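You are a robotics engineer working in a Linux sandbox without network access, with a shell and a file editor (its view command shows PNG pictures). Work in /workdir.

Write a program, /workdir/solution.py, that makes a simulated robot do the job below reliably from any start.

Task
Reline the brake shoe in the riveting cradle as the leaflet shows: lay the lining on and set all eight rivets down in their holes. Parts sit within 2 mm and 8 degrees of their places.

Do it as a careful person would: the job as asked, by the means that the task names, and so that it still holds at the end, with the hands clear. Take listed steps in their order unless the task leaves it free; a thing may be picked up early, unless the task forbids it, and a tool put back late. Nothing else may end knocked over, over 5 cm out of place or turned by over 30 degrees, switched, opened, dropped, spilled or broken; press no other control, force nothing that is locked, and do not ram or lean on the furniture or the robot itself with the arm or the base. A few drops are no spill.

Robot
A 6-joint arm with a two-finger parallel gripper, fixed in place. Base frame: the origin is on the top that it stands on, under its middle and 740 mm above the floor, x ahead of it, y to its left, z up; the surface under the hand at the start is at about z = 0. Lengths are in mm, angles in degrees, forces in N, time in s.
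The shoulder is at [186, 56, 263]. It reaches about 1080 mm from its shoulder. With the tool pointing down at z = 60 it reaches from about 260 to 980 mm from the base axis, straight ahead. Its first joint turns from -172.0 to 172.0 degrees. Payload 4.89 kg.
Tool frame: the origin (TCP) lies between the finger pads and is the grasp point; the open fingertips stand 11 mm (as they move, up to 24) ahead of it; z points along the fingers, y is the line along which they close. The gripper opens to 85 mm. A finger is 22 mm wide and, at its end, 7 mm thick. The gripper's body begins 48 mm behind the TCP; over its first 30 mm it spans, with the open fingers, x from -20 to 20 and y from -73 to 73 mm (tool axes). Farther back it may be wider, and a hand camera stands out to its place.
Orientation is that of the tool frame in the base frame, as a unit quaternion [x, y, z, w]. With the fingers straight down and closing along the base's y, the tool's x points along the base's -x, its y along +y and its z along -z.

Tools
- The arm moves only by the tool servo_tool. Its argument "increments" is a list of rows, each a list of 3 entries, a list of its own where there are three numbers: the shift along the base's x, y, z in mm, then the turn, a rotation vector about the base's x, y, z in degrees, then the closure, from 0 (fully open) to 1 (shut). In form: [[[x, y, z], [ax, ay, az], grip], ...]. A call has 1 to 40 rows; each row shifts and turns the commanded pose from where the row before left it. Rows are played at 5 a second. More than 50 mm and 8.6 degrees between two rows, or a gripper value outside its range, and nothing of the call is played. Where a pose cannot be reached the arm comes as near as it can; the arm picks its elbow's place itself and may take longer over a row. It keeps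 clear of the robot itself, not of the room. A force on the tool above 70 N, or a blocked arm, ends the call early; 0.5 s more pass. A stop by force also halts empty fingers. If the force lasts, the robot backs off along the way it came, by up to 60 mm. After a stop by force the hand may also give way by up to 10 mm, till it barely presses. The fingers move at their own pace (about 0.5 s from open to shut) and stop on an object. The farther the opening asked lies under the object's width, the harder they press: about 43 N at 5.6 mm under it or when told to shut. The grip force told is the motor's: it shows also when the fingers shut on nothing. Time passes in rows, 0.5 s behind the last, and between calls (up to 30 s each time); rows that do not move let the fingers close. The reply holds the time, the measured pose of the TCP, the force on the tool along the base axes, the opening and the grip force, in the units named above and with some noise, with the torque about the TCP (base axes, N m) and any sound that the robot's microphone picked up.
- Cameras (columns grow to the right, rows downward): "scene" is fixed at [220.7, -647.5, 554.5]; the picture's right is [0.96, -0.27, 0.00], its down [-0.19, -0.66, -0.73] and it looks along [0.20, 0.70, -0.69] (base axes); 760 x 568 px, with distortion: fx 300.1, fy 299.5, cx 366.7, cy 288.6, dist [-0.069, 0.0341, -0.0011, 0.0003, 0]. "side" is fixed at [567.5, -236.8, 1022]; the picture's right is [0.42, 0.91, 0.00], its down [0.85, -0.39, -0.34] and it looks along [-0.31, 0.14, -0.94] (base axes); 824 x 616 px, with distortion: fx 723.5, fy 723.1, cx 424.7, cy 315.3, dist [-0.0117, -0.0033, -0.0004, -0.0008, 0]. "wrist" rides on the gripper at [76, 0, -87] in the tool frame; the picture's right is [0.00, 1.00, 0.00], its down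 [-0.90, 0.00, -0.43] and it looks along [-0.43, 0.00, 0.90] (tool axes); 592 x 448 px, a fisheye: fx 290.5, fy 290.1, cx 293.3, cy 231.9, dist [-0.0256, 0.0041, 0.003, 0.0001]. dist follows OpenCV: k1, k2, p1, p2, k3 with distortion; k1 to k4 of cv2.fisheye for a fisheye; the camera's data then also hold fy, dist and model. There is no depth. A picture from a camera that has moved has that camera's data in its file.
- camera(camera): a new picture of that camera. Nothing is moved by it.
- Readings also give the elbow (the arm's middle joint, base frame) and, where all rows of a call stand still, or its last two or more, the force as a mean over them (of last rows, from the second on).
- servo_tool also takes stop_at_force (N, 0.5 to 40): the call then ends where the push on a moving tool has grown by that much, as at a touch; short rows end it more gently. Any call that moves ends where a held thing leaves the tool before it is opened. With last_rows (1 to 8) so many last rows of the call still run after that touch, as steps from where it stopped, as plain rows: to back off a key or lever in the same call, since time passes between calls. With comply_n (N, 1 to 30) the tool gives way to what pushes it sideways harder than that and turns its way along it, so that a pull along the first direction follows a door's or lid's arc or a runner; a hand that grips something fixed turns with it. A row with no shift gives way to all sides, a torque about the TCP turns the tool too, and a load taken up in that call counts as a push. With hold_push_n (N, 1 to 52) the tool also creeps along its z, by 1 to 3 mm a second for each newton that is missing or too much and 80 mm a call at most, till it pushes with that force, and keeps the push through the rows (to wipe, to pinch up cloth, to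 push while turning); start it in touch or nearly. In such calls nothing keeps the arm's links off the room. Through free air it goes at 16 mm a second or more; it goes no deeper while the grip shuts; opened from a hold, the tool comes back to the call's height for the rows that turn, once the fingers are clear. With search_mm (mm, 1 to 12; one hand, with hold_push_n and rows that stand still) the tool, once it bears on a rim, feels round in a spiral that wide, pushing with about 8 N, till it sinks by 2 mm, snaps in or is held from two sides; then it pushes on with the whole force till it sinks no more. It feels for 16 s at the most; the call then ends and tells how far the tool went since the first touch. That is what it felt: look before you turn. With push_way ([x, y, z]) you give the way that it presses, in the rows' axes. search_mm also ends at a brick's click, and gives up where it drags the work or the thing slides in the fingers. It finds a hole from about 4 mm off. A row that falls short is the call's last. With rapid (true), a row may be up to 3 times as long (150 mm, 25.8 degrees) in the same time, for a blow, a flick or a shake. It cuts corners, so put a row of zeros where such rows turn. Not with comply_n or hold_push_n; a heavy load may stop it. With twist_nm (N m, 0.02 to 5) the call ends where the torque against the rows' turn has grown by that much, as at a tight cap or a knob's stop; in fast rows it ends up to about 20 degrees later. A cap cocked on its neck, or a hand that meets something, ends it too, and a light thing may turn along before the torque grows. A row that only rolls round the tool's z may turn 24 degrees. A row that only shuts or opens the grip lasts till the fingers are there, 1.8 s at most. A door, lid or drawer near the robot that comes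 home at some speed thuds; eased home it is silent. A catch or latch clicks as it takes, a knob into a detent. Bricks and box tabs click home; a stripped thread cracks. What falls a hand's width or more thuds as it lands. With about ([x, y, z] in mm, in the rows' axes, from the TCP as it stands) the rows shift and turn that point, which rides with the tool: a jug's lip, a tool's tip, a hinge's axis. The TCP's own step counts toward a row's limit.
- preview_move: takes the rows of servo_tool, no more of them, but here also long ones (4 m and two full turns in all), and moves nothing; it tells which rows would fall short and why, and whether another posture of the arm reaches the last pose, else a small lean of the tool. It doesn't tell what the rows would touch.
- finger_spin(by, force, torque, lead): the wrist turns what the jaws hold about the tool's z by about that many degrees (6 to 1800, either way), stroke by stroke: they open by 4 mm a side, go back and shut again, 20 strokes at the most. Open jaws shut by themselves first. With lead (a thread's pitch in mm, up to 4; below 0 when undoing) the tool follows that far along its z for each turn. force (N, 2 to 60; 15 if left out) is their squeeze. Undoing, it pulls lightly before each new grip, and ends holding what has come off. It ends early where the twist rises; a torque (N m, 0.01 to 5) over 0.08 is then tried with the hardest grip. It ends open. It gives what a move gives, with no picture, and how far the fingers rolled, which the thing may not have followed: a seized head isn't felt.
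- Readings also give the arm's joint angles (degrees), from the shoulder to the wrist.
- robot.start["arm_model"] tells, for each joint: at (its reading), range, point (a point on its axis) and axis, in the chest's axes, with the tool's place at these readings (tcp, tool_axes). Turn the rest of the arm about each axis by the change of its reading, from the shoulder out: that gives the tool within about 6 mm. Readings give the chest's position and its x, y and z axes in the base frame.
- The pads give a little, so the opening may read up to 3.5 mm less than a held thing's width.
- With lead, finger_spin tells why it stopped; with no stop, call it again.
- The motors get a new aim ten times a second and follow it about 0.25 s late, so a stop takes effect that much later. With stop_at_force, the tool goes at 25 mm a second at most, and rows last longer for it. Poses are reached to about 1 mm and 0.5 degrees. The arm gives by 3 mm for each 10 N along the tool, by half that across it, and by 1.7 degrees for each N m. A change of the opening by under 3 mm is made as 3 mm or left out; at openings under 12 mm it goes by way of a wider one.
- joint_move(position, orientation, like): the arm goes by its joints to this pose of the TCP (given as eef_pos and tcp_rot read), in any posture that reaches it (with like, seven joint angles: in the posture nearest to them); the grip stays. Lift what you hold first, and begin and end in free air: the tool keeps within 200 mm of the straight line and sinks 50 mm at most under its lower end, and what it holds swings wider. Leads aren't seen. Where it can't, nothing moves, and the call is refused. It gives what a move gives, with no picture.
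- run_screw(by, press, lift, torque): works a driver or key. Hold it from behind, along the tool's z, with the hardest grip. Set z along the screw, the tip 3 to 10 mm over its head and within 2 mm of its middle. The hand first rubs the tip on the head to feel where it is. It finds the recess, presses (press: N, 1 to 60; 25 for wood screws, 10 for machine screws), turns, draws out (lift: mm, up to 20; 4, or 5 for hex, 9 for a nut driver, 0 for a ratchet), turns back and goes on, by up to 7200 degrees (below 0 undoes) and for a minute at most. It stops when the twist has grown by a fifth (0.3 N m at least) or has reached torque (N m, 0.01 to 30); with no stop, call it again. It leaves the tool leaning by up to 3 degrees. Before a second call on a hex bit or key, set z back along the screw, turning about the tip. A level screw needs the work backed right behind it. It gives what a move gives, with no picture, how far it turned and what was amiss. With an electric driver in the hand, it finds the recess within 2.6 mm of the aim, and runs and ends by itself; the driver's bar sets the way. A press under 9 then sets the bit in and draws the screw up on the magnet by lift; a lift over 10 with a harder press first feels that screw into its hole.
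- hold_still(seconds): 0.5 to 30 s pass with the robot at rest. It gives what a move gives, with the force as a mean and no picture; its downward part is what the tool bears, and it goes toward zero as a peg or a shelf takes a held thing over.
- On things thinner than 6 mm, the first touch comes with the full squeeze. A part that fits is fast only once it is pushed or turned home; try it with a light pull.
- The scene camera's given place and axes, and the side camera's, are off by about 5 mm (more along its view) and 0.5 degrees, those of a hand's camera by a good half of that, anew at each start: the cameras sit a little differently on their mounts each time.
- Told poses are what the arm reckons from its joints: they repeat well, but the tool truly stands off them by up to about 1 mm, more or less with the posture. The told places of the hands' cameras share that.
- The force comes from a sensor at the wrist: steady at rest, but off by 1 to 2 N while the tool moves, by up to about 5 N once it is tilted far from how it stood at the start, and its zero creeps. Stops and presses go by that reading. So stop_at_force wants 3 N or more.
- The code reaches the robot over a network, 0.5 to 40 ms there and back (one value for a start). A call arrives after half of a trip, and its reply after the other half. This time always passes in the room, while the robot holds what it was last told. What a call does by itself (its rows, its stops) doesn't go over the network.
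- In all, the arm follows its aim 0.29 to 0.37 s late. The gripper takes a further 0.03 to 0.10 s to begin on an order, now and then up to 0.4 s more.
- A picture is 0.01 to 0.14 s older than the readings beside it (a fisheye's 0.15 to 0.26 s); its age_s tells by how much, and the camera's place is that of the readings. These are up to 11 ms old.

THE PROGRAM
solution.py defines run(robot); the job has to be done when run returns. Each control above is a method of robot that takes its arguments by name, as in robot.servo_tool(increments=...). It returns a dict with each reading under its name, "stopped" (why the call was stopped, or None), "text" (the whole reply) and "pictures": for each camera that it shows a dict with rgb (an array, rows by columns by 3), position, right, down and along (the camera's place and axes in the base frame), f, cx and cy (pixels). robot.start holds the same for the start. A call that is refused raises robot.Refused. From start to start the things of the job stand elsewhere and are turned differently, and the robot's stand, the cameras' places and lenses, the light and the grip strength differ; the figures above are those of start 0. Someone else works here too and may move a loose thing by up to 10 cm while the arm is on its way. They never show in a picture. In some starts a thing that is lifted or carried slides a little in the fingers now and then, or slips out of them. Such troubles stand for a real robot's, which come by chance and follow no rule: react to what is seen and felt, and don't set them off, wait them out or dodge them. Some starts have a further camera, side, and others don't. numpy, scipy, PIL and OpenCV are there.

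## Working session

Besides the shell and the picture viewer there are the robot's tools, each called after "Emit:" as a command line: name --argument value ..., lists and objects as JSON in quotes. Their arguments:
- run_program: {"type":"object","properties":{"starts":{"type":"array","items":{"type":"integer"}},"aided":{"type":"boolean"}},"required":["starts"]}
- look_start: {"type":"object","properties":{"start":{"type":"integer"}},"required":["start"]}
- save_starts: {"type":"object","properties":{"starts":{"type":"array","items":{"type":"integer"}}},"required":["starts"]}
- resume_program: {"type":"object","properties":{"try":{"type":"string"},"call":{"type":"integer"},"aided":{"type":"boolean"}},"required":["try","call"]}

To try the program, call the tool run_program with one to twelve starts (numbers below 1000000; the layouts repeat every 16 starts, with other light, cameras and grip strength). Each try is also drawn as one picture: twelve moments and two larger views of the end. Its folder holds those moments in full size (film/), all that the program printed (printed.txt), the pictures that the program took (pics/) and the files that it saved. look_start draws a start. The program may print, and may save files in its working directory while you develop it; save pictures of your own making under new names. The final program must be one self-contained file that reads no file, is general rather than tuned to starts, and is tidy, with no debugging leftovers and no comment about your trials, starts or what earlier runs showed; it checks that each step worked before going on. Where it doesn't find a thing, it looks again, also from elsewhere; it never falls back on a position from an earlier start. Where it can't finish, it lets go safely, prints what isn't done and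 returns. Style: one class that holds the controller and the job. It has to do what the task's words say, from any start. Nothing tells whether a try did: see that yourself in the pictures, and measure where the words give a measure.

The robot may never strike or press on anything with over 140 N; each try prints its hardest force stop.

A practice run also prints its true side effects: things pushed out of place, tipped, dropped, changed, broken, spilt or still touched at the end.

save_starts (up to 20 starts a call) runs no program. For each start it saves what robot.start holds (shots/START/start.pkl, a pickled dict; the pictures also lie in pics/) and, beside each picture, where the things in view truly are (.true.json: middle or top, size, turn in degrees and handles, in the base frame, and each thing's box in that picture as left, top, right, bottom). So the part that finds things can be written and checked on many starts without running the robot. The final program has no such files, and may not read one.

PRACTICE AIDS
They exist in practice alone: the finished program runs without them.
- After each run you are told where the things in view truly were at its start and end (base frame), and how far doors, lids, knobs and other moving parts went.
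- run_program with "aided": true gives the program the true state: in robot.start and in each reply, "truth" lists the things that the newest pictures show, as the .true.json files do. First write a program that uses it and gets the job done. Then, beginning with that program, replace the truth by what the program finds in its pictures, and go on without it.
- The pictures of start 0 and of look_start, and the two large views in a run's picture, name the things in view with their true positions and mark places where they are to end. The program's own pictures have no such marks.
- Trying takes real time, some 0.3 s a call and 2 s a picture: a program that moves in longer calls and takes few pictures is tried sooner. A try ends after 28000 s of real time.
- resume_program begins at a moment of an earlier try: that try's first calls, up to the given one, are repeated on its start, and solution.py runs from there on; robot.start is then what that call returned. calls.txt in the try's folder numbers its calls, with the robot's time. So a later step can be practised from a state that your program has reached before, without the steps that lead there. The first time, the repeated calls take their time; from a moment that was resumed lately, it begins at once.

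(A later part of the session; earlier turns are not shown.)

```bash
cd /workdir; ls runs | tail -30; cat runs/040_start2/notes.txt | head -150
```

```text
038_start82
038_start83
038_start84
038_start85
038_start86
038_start87
038_start88
038_start89
038_start90
038_start91
039_start100
039_start101
039_start102
039_start103
039_start92
039_start93
039_start94
039_start95
039_start96
039_start97
039_start98
039_start99
040_start1
040_start11
040_start13
040_start2
040_start4
040_start6
040_start7
040_start9
5s c4 #0 cradle 0.91
14s c13 #3 pads 0.89 [2.1 2.0 -1.0]
14s c13 #3 cradle fit 0.72 [310.1 -74.4 97.5] -89.82
14s c13 #3 leaflet 1.00
14s c13 #3 board 0.98 [326.1 -350.4]
14s c13 #3 board 1.00 [322.1 197.6]
14s c13 #3 find 0.82 [300.9 198.4 52.6]
20s c16 #4 cradle fit 0.73 [309.9 -74.9 98.2] -89.84
20s c16 #4 flip
35s c20 #4 take (0 0 0) 5.41
35s c21 #5 lining 0.94 [301.5 198.1 52.5]
47s c29 #6 lining 0.97 [309.4 -75.1 145.4]
47s c29 #6 in hand [0.6 -0.0 -0.0] [-0.2 0.3 0.1]
51s c31 #6 stopped: stopped in row 10: the force on the tool changed by as much as was ask | open 56.10 at (310.00 -75.40 120.20)
51s c31 #6 push 0 left 0.08
61s c39 #8 lining 0.85 [309.6 -75.6 109.5]
61s c39 #8 lining 0.91 [309.3 -75.7 109.6]
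61s c39 #8 lining off [0.6 -0.3 0.3 -0.2 -0.1 0.1] [0.8 -0.6 0.4 -0.3 -0.2 0.1]
68s c42 #9 flip
94s c62 #15 leaflet 1.00
94s c62 #15 board 0.98 [325.9 -350.9]
94s c62 #15 board 1.00 [321.9 201.1]
94s c62 #15 rivets ((0.87 (238 -395 33) 1.00) (0.83 (169 -348 21) 1.00) (0.83 (419 -26 21) 1.00) (0.83 (258 -469 21) 1.00) (0.77 (212 -173 21) 1.00) (0.73 (393 -188 21) 1.00) (0.71 (328 -327 33) 1.00) (0.70 (331 -373 33) 1.00))
94s c62 #15 flip
112s c67 #16 pick [258.5 -468.7 21.0] match 0.98 [-0.8 -0.4 0.0] [0.0 0.0 0.0] cost 8.50 lean 0.00 hold 0.00 [-82.3 41.7 86.5 -51.8 -90.0 -52.3] False 25.00
124s c74 #17 held 0.53 [1.2 0.0 0.9] [-0.5 1.2 0.0] cost 2.62 lean 9.15 [-35.1 2.5 133.2 -39.2 -97.6 -5.7]
124s c74 #17    true slide [1.2 -0.7 0.3] err [0.3 0.8 0.6]
126s c77 #18 held 0.58 [-0.1 0.0 -0.1] [0.1 -0.1 0.0] cost 1.64 lean 8.14 [-35.7 3.1 132.8 -40.2 -97.1 -6.1]
126s c77 #18    true slide [-0.3 -0.5 -0.8] err [0.2 0.6 0.7]
126s c77 #18 set 0 depth 16.50 lining [-0.1 0.3 -0.1]
130s c79 #18 stopped: stopped in row 7: the force on the tool changed by as much as was aske | open 15.50 at (293.30 -43.60 135.90)
130s c79 #18 push 0 left 3.91
133s c81 #18 push 1 left 0.18
136s c84 #19 seat 0 seated (0.54 1.00 1.00 0.00)
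140s c87 #20 pick [418.8 -25.5 21.0] match 0.93 [-0.1 -0.5 0.0] [0.0 0.0 0.0] cost 2.58 lean 0.00 hold 0.00 [-25.9 26.4 114.9 -38.7 -90.0 14.1] False 25.00
149s c94 #21 held 0.59 [0.4 0.0 0.3] [-0.5 1.4 0.0] cost 2.19 lean 9.15 [-30.5 7.3 128.0 -40.2 -98.0 24.0]
149s c94 #21    true slide [0.2 -0.1 -0.3] err [0.5 0.2 0.6]
149s c94 #21 set 1 depth 16.00 lining [-0.1 -0.1 0.1]
153s c96 #21 push 0 left 0.39
157s c99 #22 seat 1 seated (0.54 1.00 1.00 0.00)
160s c102 #23 pick [392.7 -187.9 21.0] match 0.93 [0.1 -0.8 0.0] [0.0 0.0 0.0] cost 2.94 lean 0.00 hold 0.00 [-50.0 28.6 111.0 -40.4 -90.0 -10.0] False 25.00
170s c108 #23 DROP [74.9 41.6 156.3]
173s c110 #23 TROUBLE a part slipped out of the fingers
181s c119 #26 rivets ((0.84 (212 -174 21) 1.00) (0.58 (409 -166 3) -0.10) (0.42 (458 -255 23) 0.50))
181s c119 #26 TRUE [99.3 91.8 5.8] 77 found 2.16
190s c122 #27 pick [211.5 -173.7 21.0] match 0.98 [-0.2 -0.0 0.0] [0.0 0.0 0.0] cost 4.91 lean 0.00 hold 0.00 [-84.5 12.6 137.6 -29.8 -90.0 -64.5] False 25.00
200s c128 #27 DROP [36.3 -16.0 159.3]
203s c130 #27 TROUBLE a part slipped out of the fingers
212s c139 #30 rivets ((0.78 (186 -231 8) 0.20) (0.63 (408 -167 8) 0.20))
212s c139 #30 TRUE [148.7 -117.3 5.8] 77 found 0.15
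212s c139 #30 TRUE [99.3 91.8 5.8] 77 found 1.45
216s c142 #31 pick [327.9 -327.2 33.0] match 0.75 [0.5 -0.6 0.0] [0.0 0.0 0.0] cost 2.49 lean 0.00 hold 0.00 [-69.2 31.5 103.1 -45.3 -90.0 -159.2] False 25.00
226s c149 #32 held 0.61 [0.8 -0.0 0.6] [-0.4 0.6 0.0] cost 2.17 lean 8.85 [-61.1 11.4 127.3 -49.2 -86.0 -136.6]
226s c149 #32    true slide [0.9 -0.1 0.9] err [0.1 0.1 -0.3]
226s c149 #32 set 2 depth 16.00 lining [-0.2 -0.2 -0.1]
229s c151 #32 push 0 left -0.03
233s c154 #33 seat 2 seated (0.53 1.00 1.00 0.00)
237s c157 #34 pick [331.4 -372.9 33.0] match 0.86 [0.3 -0.7 0.0] [0.0 0.0 0.0] cost 2.38 lean 0.00 hold 0.00 [-70.8 35.6 95.8 -48.6 -90.0 -120.8] False 25.00
246s c163 #34 DROP [167.6 35.3 129.9]
249s c165 #34 TROUBLE a part slipped out of the fingers
253s c171 #36 flip
268s c176 #37 rivets ((0.78 (332 -297 20) 0.20) (0.63 (408 -166 8) 0.20))
268s c176 #37 TRUE [148.7 -117.3 5.8] 77 found 0.15
268s c176 #37 TRUE [230.2 27.5 17.8] 77 found 0.72
268s c176 #37 TRUE [99.3 91.8 5.8] 77 found 0.80
274s c179 #38 pick [238.0 -395.0 33.0] match 0.58 [0.0 0.6 0.0] [0.0 0.0 0.0] cost 2.54 lean 0.00 hold 0.00 [-83.8 13.1 133.5 146.6 90.0 -83.8] False 25.00
284s c186 #39 held 0.69 [-0.5 0.1 -0.3] [-0.1 2.3 -0.0] cost 2.31 lean 8.85 [-55.1 -16.2 147.7 124.0 85.2 -85.6]
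284s c186 #39    true slide [-0.7 -0.4 0.4] err [0.6 0.5 -0.7]
284s c186 #39 set 3 depth 16.00 lining [-0.6 0.1 -0.3]
287s c188 #39 push 0 left 0.16
291s c191 #40 seat 3 seated (0.58 1.00 1.00 0.00)
291s c191 #40 TROUBLE the arm finds no free way
322s c194 #41 pick [332.0 -296.8 20.4] match 0.55 [-0.2 0.0 0.0] [-0.0 0.0 2.7] cost 11.76 lean 0.00 hold 77.50 [-67.6 13.6 136.9 150.5 90.0 -139.0] True 30.00
334s c201 #42 held 0.05 [2.2 -0.1 1.8] [-0.0 0.1 0.1] cost 26.39 lean 0.38 [11.4 5.2 153.2 158.4 90.4 -89.5]
334s c201 #42    true slide [3.9 0.9 0.6] err [-1.6 -1.0 1.2]
334s c201 #42 aside [310.7 185.7 39.6] 0.38 0.21
336s c202 #42 TROUBLE stopped in row 3: the force on the tool passed its limit at 70 N (the readings are from after the stop); the commanded pose is now the measured one
336s c202 #42 stopped: stopped in row 3: the force on the tool passed its limit at 70 N (the  | open 8.00 at (311.80 185.50 69.70)
338s c205 #43 held 0.08 [4.4 0.2 3.7] [-0.0 -0.2 -0.3] cost 25.43 lean 0.38 [20.6 9.3 147.7 156.9 90.4 -110.4]
338s c205 #43    true slide [3.1 1.6 1.2] err [1.2 -1.5 2.5]
338s c205 #43 aside [314.1 237.0 39.3] 0.38 0.22
342s c207 #43 stopped: stopped in row 8: the force on the tool changed by as much as was aske | open 8.00 at (314.10 237.20 40.10)
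346s c209 #43 TROUBLE a rivet had to be put down again
353s c218 #46 rivets ((0.63 (306 250 20) 0.20))
353s c218 #46 TRUE [148.7 -117.3 5.8] 77 found 0.15
353s c218 #46 TRUE [-315.9 3.0 17.8] 77 found 0.52
353s c218 #46 TRUE [100.3 92.8 5.8] 78 found 1.23
363s c221 #47 pick [305.8 249.8 20.4] match 0.78 [-0.5 -0.5 0.0] [0.0 -0.0 4.3] cost 26.43 lean 6.00 hold 83.50 [18.3 5.1 147.2 150.4 84.3 72.1] False 25.00
374s c227 #47 DROP [-80.6 -15.7 158.2]
377s c229 #47 TROUBLE a part slipped out of the fingers
391s c238 #50 rivets ((0.89 (285 32 107) 0.90) (0.48 (395 -32 8) 0.20))
391s c238 #50 TRUE [148.7 -117.3 5.8] 77 found 0.15
391s c238 #50 TRUE [-38.7 76.2 5.8] 77 found 0.91
391s c238 #50 TRUE [100.3 93.8 5.8] 78 found 2.21
398s c241 #51 pick [284.8 31.8 106.7] match 0.98 [-0.1 0.0 0.0] [0.0 0.0 0.0] cost 19.17 lean 14.17 hold 20.00 [-33.0 -25.5 147.6 108.1 88.2 -71.5] False 25.00
401s c243 #51 stopped: stopped in row 5: the force on the tool changed by as much as was aske | open 25.20 at (285.00 24.00 131.80)
401s c243 #51 TROUBLE the fingers met something on the way to a part
413s c253 #54 rivets ((0.87 (285 32 108) 1.00) (0.48 (395 -33 8) 0.20))
413s c253 #54 TRUE [148.7 -117.3 5.8] 77 found 0.15
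413s c253 #54 TRUE [-38.7 76.2 5.8] 77 found 0.97
413s c253 #54 TRUE [100.3 93.8 5.8] 78 found 2.21
413s c253 #54 flip
434s c258 #55 pick [284.9 32.0 107.8] match 0.87 [-0.6 -0.2 0.0] [0.0 0.0 0.0] cost 11.31 lean 2.44 hold 0.00 [-32.0 -3.2 135.1 -47.1 -87.8 64.8] False 25.00
437s c260 #55 stopped: stopped in row 5: the force on the tool changed by as much as was aske | open 24.80 at (283.40 31.50 132.80)
437s c260 #55 TROUBLE the fingers met something on the way to a part
448s c270 #58 rivets ()
448s c270 #58 TRUE [148.7 -117.3 5.8] 77 found 0.15
448s c270 #58 TRUE [-38.7 76.2 5.8] 77 found 99
448s c270 #58 TRUE [100.3 93.8 5.8] 78 found 2.21
448s c270 #58 flip
465s c275 #59 pick [407.6 -166.3 8.4] match 0.00 [-0.3 0.4 0.0] [0.0 -0.0 -0.3] cost 29.35 lean 0.00 hold 77.50 [-45.0 12.4 141.7 154.2 90.0 79.2] False 25.00
465s c275 #59 TROUBLE a rivet is not as it was seen
478s c284 #62 rivets ((0.61 (396 -33 8) 0.20))
478s c284 #62 TRUE [148.7 -117.3 5.8] 77 found 0.15
478s c284 #62 TRUE [-38.7 76.2 5.8] 77 found 1.22
478s c284 #62 TRUE [100.3 93.8 5.8] 78 found 99
486s c287 #63 pick [395.6 -33.0 8.4] match 0.78 [-0.8 0.6 0.0] [-0.0 0.0 0.4] cost 28.26 lean 0.00 hold 77.50 [-28.1 7.8 148.5 156.3 90.0 128.0] False 25.00
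499s c294 #64 held 0.48 [0.9 0.0 0.8] [5.0 -1.4 0.2] cost 23.88 lean 51.46 [-52.2 4.0 141.2 95.2 75.7 20.8]
499s c294 #64    true slide [1.2 -0.4 -0.1] err [-0.4 0.2 0.6]
499s c294 #64 set 4 depth 14.75 lining [0.0 0.0 -0.0]
502s c296 #64 stopped: stopped in row 4: the force on the tool changed by as much as was aske | open 15.50 at (297.00 0.10 125.70)
502s c296 #64 push 0 left 14.42
504s c298 #64 stopped: stopped in row 3: the force on the tool changed by as much as was aske | open 15.50 at (296.00 4.40 126.90)
504s c298 #64 push 1 left 17.45
507s c300 #64 stopped: stopped in row 4: the force on the tool changed by as much as was aske | open 15.50 at (295.30 4.80 127.00)
507s c300 #64 push 2 left 17.72
510s c302 #64 stopped: stopped in row 5: the force on the tool changed by as much as was aske | open 15.50 at (295.40 1.70 126.60)
510s c302 #64 push 3 left 15.94
512s c304 #64 stopped: stopped in row 5: the force on the tool changed by as much as was aske | open 15.50 at (296.50 2.00 126.40)
512s c304 #64 push 4 left 15.91
515s c306 #64 stopped: stopped in row 4: the force on the tool changed by as much as was aske | open 15.50 at (297.70 2.30 126.50)
515s c306 #64 push 5 left 16.14
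518s c308 #64 stopped: stopped in row 4: the force on the tool changed by as much as was aske | open 15.50 at (297.40 4.10 126.70)
518s c308 #64 push 6 left 17.14
519s c309 #64 TROUBLE a rivet does not go into its hole
520s c312 #65 held 0.51 [0.0 -0.1 0.9] [5.1 -31.2 -0.9] cost 32.46 lean 52.26 [-56.6 2.6 143.3 95.5 73.8 17.9]
520s c312 #65    true slide [2.9 0.5 -7.1] err [-2.4 -0.3 2.3]
520s c312 #65 TROUBLE the arm finds no free way
525s c315 #65 TROUBLE stopped in row 6: the force on the tool passed its limit at 79 N (the readings are from after the stop); the commanded pose is now the measured one
525s c315 #65 stopped: stopped in row 6: the force on the tool passed its limit at 79 N (the  | open 15.50 at (312.80 62.40 134.30)
527s c317 #65 TROUBLE stopped in row 3: the force on the tool passed its limit at 70 N (the readings are from after the stop); the commanded pose is now the measured one
527s c317 #65 stopped: stopped in row 3: the force on the tool passed its limit at 70 N (the  | open 15.50 at (314.40 67.50 134.80)
529s c319 #65 TROUBLE stopped in row 4: the force on the tool passed its limit at 72 N (the readings are from after the stop); the commanded pose is now the measured one
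529s c319 #65 stopped: stopped in row 4: the force on the tool passed its limit at 72 N (the  | open 15.50 at (323.10 89.00 134.20)
533s c322 #66 held 0.69 [-0.0 0.0 0.1] [0.0 -5.2 -0.1] cost 32.50 lean 34.24 [14.4 17.9 129.0 112.7 90.8 -17.8]
533s c322 #66    true slide [2.2 -0.5 -3.3] err [-1.9 0.6 2.6]
533s c322 #66 aside [311.3 199.8 41.8] 39.26 0.22
540s c326 #66 TROUBLE a rivet had to be put down again
550s c335 #69 rivets ((0.75 (304 188 0) -1.00) (0.33 (226 89 20) 0.20))
550s c335 #69 TRUE [148.7 -117.3 5.8] 77 found 0.15
```

```bash
cd /workdir; wc -l parts/*.py; cat exp/e8.py; ls runs/040_start2 runs/040_start2/film
```

```text
  250 parts/a_head.py
   99 parts/b_view.py
  171 parts/c_fit.py
  175 parts/d_models.py
  199 parts/e_rivets.py
   85 parts/f_grips.py
  234 parts/m_motion.py
  204 parts/n_look.py
  431 parts/o_job.py
 1848 total

# rivets dropped on their way
_play3=Reliner.play; _ST={'n':0,'held':None,'rng':None}
def _play4(self,poses,*a,**k):
    if _ST['rng'] is None: _ST['rng']=np.random.default_rng(int(abs(self.robot.start['eef_pos'][0]*SEED+self.robot.start['pictures']['wrist']['f']*1000))); _ST['which']=set(_ST['rng'].choice(10,4,replace=False))
    if self.held and self.held.is_rivet() and self.held is not _ST['held'] and len(poses)>4 and np.linalg.norm(poses[-1][:2,3]-self.aim[:2,3])>50:
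        _ST['held']=self.held; _ST['n']+=1
        if _ST['n']-1 in _ST['which']:
            P=list(poses); n=int(_ST['rng'].uniform(0,1)*len(P))
            while n>35: _play3(self,P[:30],rest=0); P=P[30:]; n-=30
            P=(P+[P[-1]]*3)[:n+3]; rows=self.rows(P)
            for r in rows[n:]: r[2]=0.65
            self.reading=self.robot.servo_tool(increments=rows); self.aim=self.pose()
            note('DROP',carry(inverse(self.cradle),P[n+1][:3,3])+(0,0,98))
            held=self.held; self.held=None; _play3(self,[self.aim],rest=3); self.held=held
            return _play3(self,[self.aim],rest=1)
    return _play3(self,poses,*a,**k)
Reliner.play=_play4
_sn=Reliner.search_near
def _sn2(self,p):
    _sn(self,p); T=_VIEWS[-1][4] or []
    for t in T:
        if t['name'].endswith('rivet') and t['tilt']>35 or t['name'].endswith('rivet') and t['centre'][2]>30 and t['centre'][2] not in (92,76,77): note('TRUE',carry(inverse(self.cradle),t['centre'])+(0,0,98),t['tilt'],'found',min([np.linalg.norm(carry(r.pose,(0,0,-10.5))-t['centre']) for r in self.rivets]+[99]))
Reliner.search_near=_sn2
runs/040_start2:
calls.txt
film
film.png
notes.txt
pics
printed.txt
replies.txt
solution.py
views.pkl

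runs/040_start2/film:
00_0s.png
01_41s.png
02_84s.png
03_158s.png
04_223s.png
05_339s.png
06_486s.png
07_685s.png
08_929s.png
09_1152s.png
10_1372s.png
11_1593s.png
```

```bash
cd /workdir; sed -n 151,330p runs/040_start2/notes.txt | cut -c1-210 | grep -v "TRUE" | head -130
```

```text
561s c344 #72 rivets ((0.95 (286 30 109) 0.80))
572s c347 #73 pick [285.7 30.2 109.0] match 0.58 [1.0 0.4 0.0] [-0.0 -0.0 2.4] cost 20.99 lean 24.40 hold 13.11 [-36.5 -14.9 142.0 103.0 86.4 66.2] False 25.00
575s c349 #73 stopped: stopped in row 6: the force on the tool changed by as much as was aske | open 24.80 at (294.00 18.20 131.70)
575s c349 #73 TROUBLE the fingers met something on the way to a part
586s c359 #76 rivets ((0.86 (285 33 107) 1.00) (0.38 (268 80 33) 1.00))
592s c362 #77 pick [284.9 32.6 107.4] match 0.91 [0.0 -1.1 0.0] [0.0 0.0 0.0] cost 16.33 lean 11.87 hold 10.00 [-14.8 -23.0 147.3 115.1 97.5 51.7] False 25.00
595s c364 #77 stopped: stopped in row 5: the force on the tool changed by as much as was aske | open 24.80 at (288.70 37.90 135.90)
595s c364 #77 TROUBLE the fingers met something on the way to a part
608s c374 #80 rivets ((0.80 (285 33 107) 1.00) (0.35 (265 78 33) 1.00))
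640s c377 #81 pick [285.0 33.1 107.2] match 0.69 [-0.7 0.0 0.0] [0.0 0.0 0.0] cost 3.35 lean 12.00 hold 14.62 [-19.8 -21.7 147.6 115.0 95.1 125.2] True 21.00
643s c379 #81 stopped: stopped in row 3: the force on the tool changed by as much as was aske | open 21.20 at (289.10 33.00 132.70)
643s c379 #81 TROUBLE the fingers met something on the way to a part
655s c389 #84 rivets ((0.83 (285 32 105) 1.00) (0.37 (270 80 33) 1.00))
687s c392 #85 pick [285.0 31.7 105.3] match 0.89 [-0.1 0.5 0.0] [0.0 0.0 0.0] cost 3.55 lean 12.00 hold 7.42 [-15.9 -23.1 147.6 115.1 97.6 6.3] True 21.00
690s c394 #85 stopped: stopped in row 4: the force on the tool changed by as much as was aske | open 20.80 at (287.40 36.10 135.20)
690s c394 #85 TROUBLE the fingers met something on the way to a part
703s c404 #88 rivets ((0.83 (285 33 108) 1.00))
703s c404 #88 flip
746s c409 #89 pick [284.7 32.9 107.9] match 0.67 [1.0 -0.6 0.0] [0.0 0.0 0.0] cost 0.76 lean 0.00 hold 5.20 [-27.9 0.2 132.3 -47.5 -90.0 1.7] True 21.00
749s c411 #89 stopped: stopped in row 5: the force on the tool changed by as much as was aske | open 20.80 at (291.70 29.20 132.50)
749s c411 #89 TROUBLE the fingers met something on the way to a part
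761s c421 #92 rivets ((0.82 (285 33 109) 1.00) (0.37 (268 81 33) 1.00))
770s c424 #93 pick [169.0 -348.1 21.0] match 0.92 [-0.5 -0.4 0.0] [0.0 0.0 0.0] cost 3.27 lean 0.00 hold 0.00 [-94.2 26.9 114.0 -39.1 -90.0 -74.2] False 25.00
781s c431 #94 held 0.58 [0.9 0.2 0.6] [0.4 0.8 0.0] cost 2.81 lean 9.15 [-35.1 2.5 133.2 -39.2 -97.6 -15.7]
781s c431 #94    true slide [1.7 -0.3 0.5] err [-0.7 0.4 0.1]
781s c431 #94 set 0 depth 16.00 lining [0.0 0.0 -0.0]
785s c433 #94 push 0 left -0.14
789s c436 #95 seat 0 empty (0.53 0.00 0.00 0.00)
791s c439 #96 TROUBLE a rivet is not down in its hole
802s c448 #99 rivets ((0.91 (285 32 106) 1.00) (0.73 (205 -44 0) -1.00) (0.39 (299 37 36) 1.00))
833s c451 #100 pick [284.5 32.0 106.4] match 0.68 [-0.0 -0.8 0.0] [0.0 0.0 0.0] cost 5.24 lean 0.00 hold 10.58 [-26.0 -0.4 132.9 -47.5 -90.0 -101.2] True 21.00
836s c453 #100 stopped: stopped in row 6: the force on the tool changed by as much as was aske | open 21.20 at (285.80 38.50 132.90)
836s c453 #100 TROUBLE the fingers met something on the way to a part
853s c463 #103 rivets ((0.69 (206 -43 0) -1.00) (0.35 (285 101 33) 1.00))
859s c468 #104 TROUBLE the arm fell short of its aim
860s c470 #104 TROUBLE stopped in row 3: the force on the tool passed its limit at 84 N (the readings are from after the stop); the commanded pose is now the measured one
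860s c470 #104 stopped: stopped in row 3: the force on the tool passed its limit at 84 N (the  | open 85.70 at (276.40 142.20 112.70)
860s c470 #104 rivets ((0.55 (364 49 15) -1.00) (0.55 (278 110 33) 1.00) (0.48 (335 139 12) -1.00))
863s c472 #104 TROUBLE stopped in row 4: the force on the tool passed its limit at 70 N (the readings are from after the stop); the commanded pose is now the measured one
863s c472 #104 stopped: stopped in row 4: the force on the tool passed its limit at 70 N (the  | open 34.90 at (282.00 117.20 120.70)
871s c480 #106 TROUBLE the arm fell short of its aim
871s c480 #106 rivets ((0.68 (284 32 108) 1.00) (0.50 (322 44 0) -1.00) (0.34 (309 52 23) 0.20) (0.35 (307 168 33) 1.00))
876s c482 #106 TROUBLE stopped in row 7: the held thing left the tool; the commanded pose is now the measured one
876s c482 #106 stopped: stopped in row 7: the held thing left the tool; the commanded pose is  | open 28.80 at (288.00 64.40 153.60)
884s c491 #109 rivets ((0.73 (412 41 0) -1.00) (0.69 (205 -42 0) -1.00))
896s c500 #112 rivets ((0.76 (412 41 0) -1.00) (0.38 (316 41 89) 0.80))
906s c509 #115 rivets ((0.69 (411 41 0) -1.00) (0.69 (205 -42 0) -1.00))
933s c511 #115 TROUBLE the arm fell short of its aim
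956s c513 #115 TROUBLE stopped in row 6: the held thing left the tool; the commanded pose is now the measured one
956s c513 #115 stopped: stopped in row 6: the held thing left the tool; the commanded pose is  | open 25.20 at (387.80 28.20 140.10)
966s c522 #118 rivets ((0.63 (185 -232 8) 0.20))
966s c522 #118 TROUBLE the arm finds no free way
989s c531 #121 rivets ((0.69 (205 -43 0) -1.00))
1021s c534 #122 pick [205.3 -43.1 0.0] match 0.69 [-0.5 -0.1 0.0] [0.0 0.0 0.0] cost 12.03 lean 12.00 hold 168.00 [-44.2 12.2 143.4 -27.7 -101.5 106.1] True 15.00
1038s c541 #123 held 0.19 [-4.1 -0.2 -2.6] [10.6 -0.7 0.1] cost 51.96 lean 50.21 [41.8 49.2 106.4 -56.9 -130.6 -11.2]
1038s c541 #123    true slide [0.1 0.2 0.4] err [-4.1 1.5 -2.8]
1038s c541 #123 aside [299.9 182.9 42.7] 50.21 -0.49
1041s c543 #123 stopped: stopped in row 3: the force on the tool changed by as much as was aske | open 8.00 at (302.40 184.10 54.90)
1044s c545 #123 TROUBLE a rivet had to be put down again
1047s c546 #123 TROUBLE the arm fell short of its aim
1050s c548 #123 TROUBLE the arm fell short of its aim
1056s c554 #125 rivets ((0.78 (385 186 -1) -1.00))
1076s c557 #126 pick [385.0 185.5 -0.5] match 0.78 [-0.3 -0.5 0.0] [0.0 0.0 0.0] cost 19.45 lean 0.00 hold 176.06 [9.6 28.4 112.2 -39.3 -90.0 -92.9] True 15.00
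1089s c564 #127 held 0.16 [0.9 -0.2 0.6] [4.4 -0.3 -0.0] cost 53.73 lean 61.97 [54.0 22.1 146.1 39.5 -131.3 -13.2]
1089s c564 #127    true slide [0.5 -0.0 0.9] err [0.4 0.6 -0.4]
1089s c564 #127 aside [268.7 243.4 41.3] 61.97 -0.50
1096s c568 #127 TROUBLE a rivet had to be put down again
1111s c578 #130 rivets ((0.76 (295 236 20) 0.20))
1111s c578 #130 flip
1128s c583 #131 pick [295.1 235.7 20.4] match 0.81 [-0.3 -0.0 0.0] [0.0 0.0 0.8] cost 28.83 lean 6.00 hold 83.50 [23.6 4.2 152.5 162.0 92.7 -153.5] False 25.00
1146s c591 #132 held 0.68 [1.0 0.1 0.8] [0.1 -0.8 0.9] cost 21.83 lean 74.35 [-72.2 20.0 133.0 79.4 73.2 5.1]
1146s c591 #132    true slide [1.7 -0.0 0.3] err [-0.6 -0.1 0.4]
1146s c591 #132 set 0 depth 15.25 lining [0.0 0.0 -0.0]
1150s c593 #132 push 0 left -0.17
1153s c596 #133 seat 0 empty (0.77 0.00 0.00 0.00)
1159s c599 #134 TROUBLE a rivet is not down in its hole
1174s c608 #137 rivets ()
1187s c617 #140 rivets ((0.64 (185 -232 8) 0.20) (0.44 (143 -153 8) 0.20))
```

```bash
cd /workdir; cat parts/o_job.py
```

```text
    # ------------------------------------------------------------ handling

    def take(self, grasp, part, widths, run_up, way):
        """Go down round a part, shut the fingers on it and lift it this way."""
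        self.line(grasp @ shift(z=-run_up))
        self.line(self.lag() @ grasp, 4, stop_at_force=8)
        if np.linalg.norm(difference(self.pose(), grasp)[0]) > 3:
            raise Trouble("the fingers met something on the way to a part")
        opening, width = self.opening, self.grip(0.0)
        if not widths[0] < width < widths[1]:
            self.grip(opening)
            raise Trouble("the part is not between the fingers")
        self.held = Held(inverse(grasp) @ part, width)
        self.line(shift(*way * 35) @ self.aim, 8)

    def present(self, plan):
        """Bring the held part before a place; the plan gives the ways there and their costs.

        Gives the hand's goal and, if a rivet was made out in the fingers, the view of it.
        """
        for _ in range(3):
            ways, costs = plan()
            goal = ways[self.travel(ways, costs)][1]
            if not self.held.is_rivet():
                break
            view = self.look()
            seen, match = held_rivet(view, self.held.pose)
            move, spin = difference(self.held.pose, seen)
            note("held", match, move, spin, "cost", self.cost, "lean", lean_of(goal), self.joints())
            note_truth(view, self.held.pose, seen)
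            if match < 0.25:
                break
            better, self.held.pose = goal @ self.held.pose @ inverse(seen), seen
            if (np.linalg.norm(move) < 1.5 and np.linalg.norm(spin) < 6
                    and self.room(better[None], hand_spheres(RELEASE_OPENING))[0] > -3):
                return better, view
        return goal, None

    def resting_ways(self):
        """Ways to put the held part where the lining lay at first, a rivet as upright as may be.

        Where the fingers stand out beyond the part, it is let go just above the board.
        """
        places = [(self.depot @ turn(z=yaw), 0) for yaw in (0, 180)]
        if self.held.is_rivet():
            rests = ((RIVET_LENGTH, 0, 0), (LYING_HEIGHT + 1, LYING_TILT, 25), (8.5, 120, 40),
                     (1, 180, 60))
            places = [
                (self.depot @ shift(along, 0, height - LINING_RISE) @ turn(z=yaw) @ turn(y=tilt)
                 @ turn(z=spin), cost) for along in (0, 45, -45) for height, tilt, cost in rests
                for yaw in range(0, 360 if tilt % 180 else 1, 30) for spin in range(0, 360, 20)]
        goals, costs = map(np.array, zip(*[
            (shift(z=lift) @ place @ inverse(self.held.pose), cost + 9 * lift)
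            for place, cost in places for lift in (0, 5, 12)]))
        free = lean_of(goals) < 65
        free[free] = self.room(goals[free], hand_spheres(self.held.width + 12)) > 0
        return np.stack([shift(z=40) @ goals, goals], 1), np.where(free, costs, np.inf)

    def put_aside(self):
        """Put the held part down in the open, to be taken anew."""
        goal = self.present(self.resting_ways)[0]
        note("aside", goal[:3, 3], lean_of(goal), (goal @ self.held.pose)[2, 2])
        self.line(shift(z=12) @ goal)
        self.line(self.lag() @ shift(z=-1) @ goal, 2, stop_at_force=5)
        self.doubts.append(carry(goal, self.held.pose[:3, 3]))
        self.let_go(self.held.width + 12, -goal[:3, 2])

    # ------------------------------------------------------------ the lining

    def fit_lining(self, views, guess, spans):
        """The lining's pose near a guess, or None if the views don't show it there."""
        sights = [(view, lining_outline()) for view in views]
        lining, support = fit(sights, best_nudge(sights, guess, spans, 2.0), (3, 3, 3, 2, 3, 3))
        note("lining", support, lining[:3, 3])
        return lining if support > 0.5 else None

    def find_lining(self, views=()):
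        """Find the lining in these views or, failing that, in new ones from above."""
        for places in ((), ((270, 0), (0, -40), (-130, 30), (-270, -20)),
                       ((-400, -90), (-220, 40), (-100, -90), (20, 40), (150, -90))):
            views = self.look_down(places, 330) if places else views
            lining, support = loose_lining(views, self.cradle) if views else (None, 0.0)
            note("find", support, lining[:3, 3] if support else 0)
            if support > 0.55:
                self.lining = lining
                return
        raise Trouble("the lining is not found")

    def bed(self):
        return self.cradle @ shift(z=LINING_THICK)

    def laying_way(self, held, start):
        """The hand's poses from abreast of a place, along the cradle's axis, down on the shoe."""
        along = np.clip(carry(inverse(self.cradle), start[:3, 3])[0], -230, 230)
        stops = (along, CARRY_HEIGHT), (along / 2, CARRY_HEIGHT), (0, CARRY_HEIGHT), (0, -4)
        return [self.bed() @ shift(x, 0, z) @ inverse(held) for x, z in stops]

    def pick_lining(self):
        """Take the lining by its crown, after a last look from above it."""
        lining, self.opening = self.lining, LINING_OPENING
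        lining = lining @ turn(z=180 * (lining[:3, 0] @ self.cradle[:3, 0] < 0))
        kinds = list(product((0, 8, -8, 20, -20), (0, 6, -6), (0, 180)))
        holds = np.array([lining_hold(*kind) for kind in kinds])
        grasps = lining @ inverse(holds)
        costs = (self.effort(np.array([self.laying_way(held, lining) for held in holds]))
                 + np.abs(kinds) @ (0.1, 1, 0) + self.crowding(grasps, LINING_OPENING) / 4)
        choice = self.travel(np.stack([grasps @ shift(z=-75), grasps], 1), costs)
        note("take", kinds[choice], self.cost)
        lining, self.lining = self.fit_lining([self.look()], lining, (6, 6, 6, 0, 0, 2)), None
        if lining is None:
            raise Trouble("the lining is no longer where it was")
        self.depot = lining if self.depot is None else self.depot
        self.take(lining @ inverse(holds[choice]), lining, LINING_WIDTHS, 30, UP)

    def lay_lining(self):
        """Lower the lining between the cradle's guides till the shoe bears it."""
        spins = turn(z=0), turn(z=180)
        ways = [self.laying_way(self.held.pose @ spin, self.aim) for spin in spins]
        choice = self.travel(ways, (0.0, 10.0))
        self.held.pose = self.held.pose @ spins[choice]
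        self.line(ways[choice][-2], 35)
        view = self.look()
        lining = self.fit_lining([view], view.hand @ self.held.pose, (14, 0, 8, 0, 14, 0))
        if lining is None:
            self.put_aside()
            raise Trouble("the lining is not made out in the hand")
        note("in hand", *difference(self.held.pose, inverse(view.hand) @ lining))
        self.held.pose = inverse(view.hand) @ lining
        goal = self.bed() @ inverse(self.held.pose)
        self.line(shift(z=20) @ goal, 6)
        self.line(self.lag() @ shift(z=-1.5) @ goal, 2.5, stop_at_force=6)
        for searches_left in (2, 1, 0):
            note("push", 2 - searches_left, "left", self.pose()[2, 3] - goal[2, 3])
            if self.pose()[2, 3] - goal[2, 3] < 2:
                return self.let_go(LINING_OPENING, UP)
            if searches_left:
                self.feel_round()
        self.line(shift(z=25) @ self.aim, 8)
        raise Trouble("the lining does not go down between its guides")

    def look_over_cradle(self):
        self.opening = FULL_OPENING
        return [self.look_at(self.cradle[:3, 3], [carry(self.cradle, (along, 40, 190))])
                for along in (-50, 50)]

    def check_lining(self):
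        """Make sure that the lining lies on the shoe, between the guides."""
        seen = [self.fit_lining([view], self.bed(), (6, 6, 8, 0, 0, 2))
                for view in self.look_over_cradle()]
        offsets = [np.r_[difference(np.eye(4), inverse(self.bed()) @ lining)]
                   for lining in seen if lining is not None]
        note("lining off", *offsets)
        if not offsets or (np.abs(np.mean(offsets, 0)) > LINING_PLAY).any():
            raise Trouble("the lining does not lie on the shoe")
        self.lining, self.lining_laid = self.bed() @ nudge(np.mean(offsets, 0)), True

    def place_lining(self):
        if not self.held:
            self.doubts = []
            if self.lining is None:
                self.find_lining()
            self.pick_lining()
        self.lay_lining()
        self.check_lining()

    # ------------------------------------------------------------ the rivets

    def hole(self, index):
        return self.lining @ on_arch(LINING_RADIUS, *HOLES[index])

    def lining_in(self, view):
        """Where a view shows the laid lining, which has some play; its cradle stands loose."""
        sights = [(view, lining_outline())]
        lining, support = fit(sights, self.lining, (1, 1, 1, 0.2, 0.2, 0.2))
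        if support < 0.65:
            guess = best_nudge(sights, self.lining, (9, 9, 0, 0, 0, 4.5), 1.5)
            pushed = fit(sights, guess, (1, 1, 1, 0.2, 0.2, 1))
            lining, support = pushed if pushed[1] > support + 0.1 else (lining, support)
        return lining if support > 0.4 else self.lining

    def hole_state(self, index, views):
        """What most of the views that can tell show in a hole; None if none can."""
        place = on_arch(LINING_RADIUS, *HOLES[index])
        shown = [hole_shows(view, self.lining_in(view) @ place) for view in views]
        states = ("seated", "other") if self.seated[index] else ("other", "seated")
        return max((*states, "empty"), key=shown.count) if any(shown) else None

    def setting_ways(self, index, held=None):
        """For each turn about a hole: the hand's poses before and in it, and what depth costs."""
        hole, held = self.hole(index), self.held.pose if held is None else held
        depths = np.arange(SET_DEPTH + 2, 12.4, -0.25)
        goals = np.array([[hole @ turn(z=spin) @ shift(z=RIVET_LENGTH - depth) @ inverse(held)
                           for depth in depths] for spin in range(0, 360, 15)])
        free = self.room(goals, hand_spheres(RELEASE_OPENING)) > 0.3
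        deepest = free.argmax(1)
        goals = goals[np.arange(len(goals)), deepest]
        ways = np.stack([shift(*hole[:3, 2] * (SET_DEPTH + 12)) @ goals, goals], 1)
        short = np.maximum(SET_DEPTH - depths[deepest], 0)
        return ways, np.where(free.any(1), 5 * short + short ** 2, np.inf)

    def crowding(self, grasps, opening, slack=0.0):
        """What it costs that the open hand comes close to things on its way to these grasps.

        At the way's end, where it stops at a touch, it may be thought to graze them by the slack.
        """
        passing = np.stack([grasps @ shift(z=-back) for back in (0, 14, 30)], 1)
        room = self.room(passing, hand_spheres(opening))
        free, least = (room + (slack, 0, 0) > 0.5).all(1), room.min(1)
        costs = np.maximum(7 - least, 0) ** 2 / 3 + 8 * np.maximum(0.5 - least, 0)
        return np.where(free, costs, np.inf)

    def head_grips(self, rivet, index):
        """Grasps of a rivet's head, their openings, and their costs with its setting counted in."""
        tilt = np.degrees(np.arccos(np.clip(rivet[2, 2], -1, 1)))
        level = shift(*rivet[:3, 3]) @ turn(z=heading(rivet[:3, 2])) @ turn(y=tilt)
        grasps, costs = [], []
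        for held in rivet_holds(tilt):
            turned = np.array([level @ turn(z=spin) @ inverse(held) for spin in range(0, 360, 10)])
            picking = np.where(lean_of(turned) < 45, self.crowding(turned, PICK_OPENING), np.inf)
            setting = np.zeros(2)
            if np.isfinite(picking).any():
                ways, depth_costs = self.setting_ways(index, held)
                setting = (self.effort(ways) + depth_costs).min(1)
                setting = np.minimum(setting, min(setting.min() + 10, 40 + held[2, 2] * 10))
            grasps += list(turned)
            costs.append(picking + setting[:, None])
        return np.array(grasps), np.full(len(grasps), PICK_OPENING), np.hstack(costs)

    def any_grips(self, rivet):
        """The best grasps that at least serve to move a rivet, their openings and their costs."""
        grasps, openings, costs = pinches(rivet)
        tips = np.array([(x, y, fingertip(16), 0) for x in (-11, 11) for y in (-10, 10)])
        costs[self.room(grasps, tips) < -GRAZE - 2] = np.inf
        for opening in np.unique(openings):
            these = (openings == opening) & np.isfinite(costs)
            costs[these] += self.crowding(grasps[these], opening, GRAZE)
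        these = np.isfinite(costs)
        grasps, openings, costs = grasps[these], openings[these], costs[these]
        best = np.argsort(costs + self.effort(grasps[:, None] @ shift(z=-25)).min(0))[:400]
        return grasps[best], openings[best], costs[best]

    def choose_rivet(self, index):
        """The next rivet. One on the cradle is in the way; one that lies suits an outer hole."""
        def trouble(rivet):
            place, upright = rivet.pose[:3, 3], rivet.pose[2, 2]
            blocking = np.linalg.norm(place - self.hole(index)[:3, 3]) < 25
            return (rivet.misses + max(0.65 - rivet.score, 0) * 5 + (upright < -0.7)
                    + (upright < 0.7) * (1.5 if index < 4 else -0.2) - 4 * (place[2] > 50)
                    - 20 * blocking + np.linalg.norm(place[:2] - self.aim[:2, 3]) / 5000)

        while not self.rivets or not (rivet := min(self.rivets, key=trouble)).sure:
            if self.rivets:
                self.search_near(rivet.pose[:3, 3])
                self.rivets = [other for other in self.rivets if other is not rivet]
            else:
                self.search_on()
        return rivet

    def pick_rivet(self, rivet, index):
        """Take a rivet by its head, for this hole; where that can't be, move it into the open."""
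        self.rivets.remove(rivet)
        grasps, openings, costs = self.head_grips(rivet.pose, index)
        awkward = rivet.misses > 1 or not np.isfinite(costs).any()
        if awkward:
            grasps, openings, costs = self.any_grips(rivet.pose)
        self.rivets.append(rivet)
        self.opening, rivet.misses, rivet.sure = PICK_OPENING, rivet.misses + 1, False
        if not len(grasps):
            raise Trouble("a rivet lies where the fingers cannot take it")
        choice = self.travel(np.stack([grasps @ shift(z=-55), grasps], 1), costs)
        view = self.look()
        pose = settle_rivet([view], rivet.pose)
        match, moved = rivet_match([view], pose[None], "shine")[0], difference(rivet.pose, pose)
        note("pick", rivet.pose[:3, 3], "match", match, *moved, "cost", self.cost, "lean", lean_of(grasps[choice]),
             "hold", lean_of(inverse(grasps[choice]) @ rivet.pose), self.joints(), awkward, openings[choice])
        self.doubts.append(pose[:3, 3])
        if match < (0.3 if rivet.misses > 1 else 0.5) or np.linalg.norm(moved[0]) > 4:
            raise Trouble("a rivet is not as it was seen")
        grasp, self.opening = pose @ inverse(rivet.pose) @ grasps[choice], openings[choice]
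        drawn = np.array([shift(*pose[:3, 2] * way) @ grasp for way in (20, 35)])
        lengthwise = pose[2, 2] > 0.5 and self.room(drawn, hand_spheres(16)).min() > 2
        self.take(grasp, pose, RIVET_WIDTHS, 16, pose[:3, 2] if lengthwise else -grasp[:3, 2])
        self.doubts.pop()
        self.rivets.remove(rivet)
        if awkward or abs(self.held.width - 2 * HEAD_RADIUS) > 2:
            self.held.tries = 0

    def set_rivet(self, index):
        """Put the held rivet's shank into a hole as far as the fingers allow; let it drop home."""
        self.held.tries -= 1
        goal, view = self.present(partial(self.setting_ways, index))
        if view is None:
            raise Trouble("the rivet is not made out in the hand")
        correction = self.lining_in(view) @ inverse(self.lining)
        hole, goal = correction @ self.hole(index), correction @ goal
        axis, side = hole[:3, 2], goal[:3, 1]
        depth = -carry(inverse(hole) @ goal @ self.held.pose, (0, 0, -RIVET_LENGTH))[2]
        note("set", index, "depth", depth, "lining", hole[:3, 3] - self.hole(index)[:3, 3])
        self.line(shift(*axis * (depth - 2)) @ goal, 6)
        lag = self.lag()
        for count, offset in enumerate(PECKS @ [np.cross(side, axis), side]):
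            aim = lag @ shift(*offset) @ goal
            if count:
                height = (self.aim[:3, 3] - aim[:3, 3]) @ axis + 3
                self.play([shift(*axis * 3) @ self.aim, shift(*axis * height) @ aim])
            self.line(aim, 2.5, stop_at_force=10)
            note("push", count, "left", (self.pose()[:3, 3] - goal[:3, 3]) @ axis)
            if (self.pose()[:3, 3] - goal[:3, 3]) @ axis < 1.8 + 0.2 * count:
                return self.let_go(RELEASE_OPENING, axis)
        self.line(shift(*axis * depth) @ self.aim, 8)
        self.doubts.append(hole[:3, 3])
        raise Trouble("a rivet does not go into its hole")

    def press_rivet(self, index):
        """Press a rivet that sticks in its hole down with shut fingertips; stir it if cocked."""
        hole, self.opening = self.hole(index), 0.0
        goals = np.array([hole @ shift(z=fingertip(0) + 0.5) @ turn(z=spin) @ turn(y=180)
                          for spin in range(0, 360, 15)])
        ways = np.stack([goals @ shift(z=-25), goals], 1)
        free = self.room(goals, hand_spheres(0)) > 0
        above, goal = ways[self.travel(ways, np.where(free, 0.0, np.inf))]
        for _ in range(3):
            self.line(goal, 2.5, stop_at_force=10)
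            note("press", index, "left", (self.pose()[:3, 3] - goal[:3, 3]) @ hole[:3, 2])
            if (self.pose()[:3, 3] - goal[:3, 3]) @ hole[:3, 2] < 2:
                break
            self.play([self.aim @ shift(*point) for point in (*ring(3.5, 1.2, 12), (0, 0, 1.2))])
        self.opening = RELEASE_OPENING
        self.line(above @ shift(z=-8), 8)

    def inspect_hole(self, index):
        """What a close, slanting look shows in a hole."""
        hole, eye = self.hole(index), carry(self.aim, self.mount[:3, 3])
        eyes = [carry(hole @ turn(z=spin) @ turn(y=28), (0, 0, 185)) for spin in range(0, 360, 45)]
        eyes.sort(key=lambda place: np.linalg.norm(place - eye))
        self.opening = 50.0
        return self.hole_state(index, [self.look_at(hole[:3, 3], eyes[1:])])

    def check_rivet(self, index, views):
        """Make sure that a rivet's head is down on its seat; press it down if it sticks."""
        state = self.hole_state(index, views)
        note("seat", index, state, getattr(hole_shows, "last", 0))
        self.seated[index] = False
        self.doubts.append(self.hole(index)[:3, 3])
        if state != "seated":
            state = self.inspect_hole(index) or self.inspect_hole(index)
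        if state == "other":
            self.press_rivet(index)
            state = self.hole_state(index, [self.look()])
            state = state if state == "seated" else self.inspect_hole(index)
        if state != "seated":
            raise Trouble("a rivet is not down in its hole")
        self.seated[index] = True
        self.doubts.pop()

    def place_rivet(self, index):
        if not self.held:
            while self.doubts:
                self.search_near(self.doubts.pop())
            if self.seated[index]:
                return
            self.pick_rivet(self.choose_rivet(index), index)
        if not self.held.tries:
            self.put_aside()
            raise Trouble("a rivet had to be put down again")
        self.set_rivet(index)
        self.check_rivet(index, [self.look()])

    # ------------------------------------------------------------ the whole job

    def get_bearings(self):
        """Find the cradle, the camera's place on the hand, the other things and the lining."""
        self.line(shift(z=max(385 - self.aim[2, 3], 0)) @ self.aim, 40)
        views = self.find_cradle()
        views += self.look_down(((270, -20), (0, -20), (-250, -20)), 400, (60, 35, 20))
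        self.calibrate(views)
        self.fit_cradle(best_views(views, self.cradle[:3, 3], 3), 12)
        self.map_bench(views)
        self.opening = FULL_OPENING
        self.find_lining(views)
        self.fit_cradle(self.look_down([(0, -20)], 290), 3)

    def place_rivets(self):
        """Set the rivets that are lacking, the inner ones first, and look the whole over."""
        for index in range(len(HOLES)):
            self.persist(partial(self.place_rivet, index), 16)
        views = self.look_over_cradle()
        for index in range(len(HOLES)):
            self.check_rivet(index, views)

    def persist(self, step, tries):
        """Do a step; after trouble, draw the hand back and try again."""
        for left in range(tries - 1, -1, -1):
            try:
                return step()
            except Trouble:
                self.mishaps.append(self.attempt)
                self.draw_back()
                if not left:
                    raise

    def clear_off(self):
        """Put down whatever is held, and take the hand away from the work."""
        with suppress(Trouble):
            if self.held:
                self.put_aside()
        with suppress(Trouble):
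            if self.held:
                self.line(shift(z=-self.aim[2, 3]) @ self.aim, 5, stop_at_force=5)
                self.let_go(FULL_OPENING, UP)
        with suppress(Trouble):
            if self.room(self.aim[None], self.bulk())[0] < 60 and self.leaflet is not None:
                self.look_down([(0, -20)], 330)

    def run(self):
        try:
            self.persist(self.get_bearings, 3)
            self.persist(self.place_lining, 8)
            self.persist(self.place_rivets, 2)
        except Trouble as trouble:
            print(f"Stopped: {trouble}.")
        self.clear_off()
        if not self.lining_laid:
            print("Not done: the lining is not on the shoe.")
        if not all(self.seated):
            print(f"Not done: {self.seated.count(False)} of the eight rivets are not set.")


def run(robot):
    Reliner(robot).run()
```

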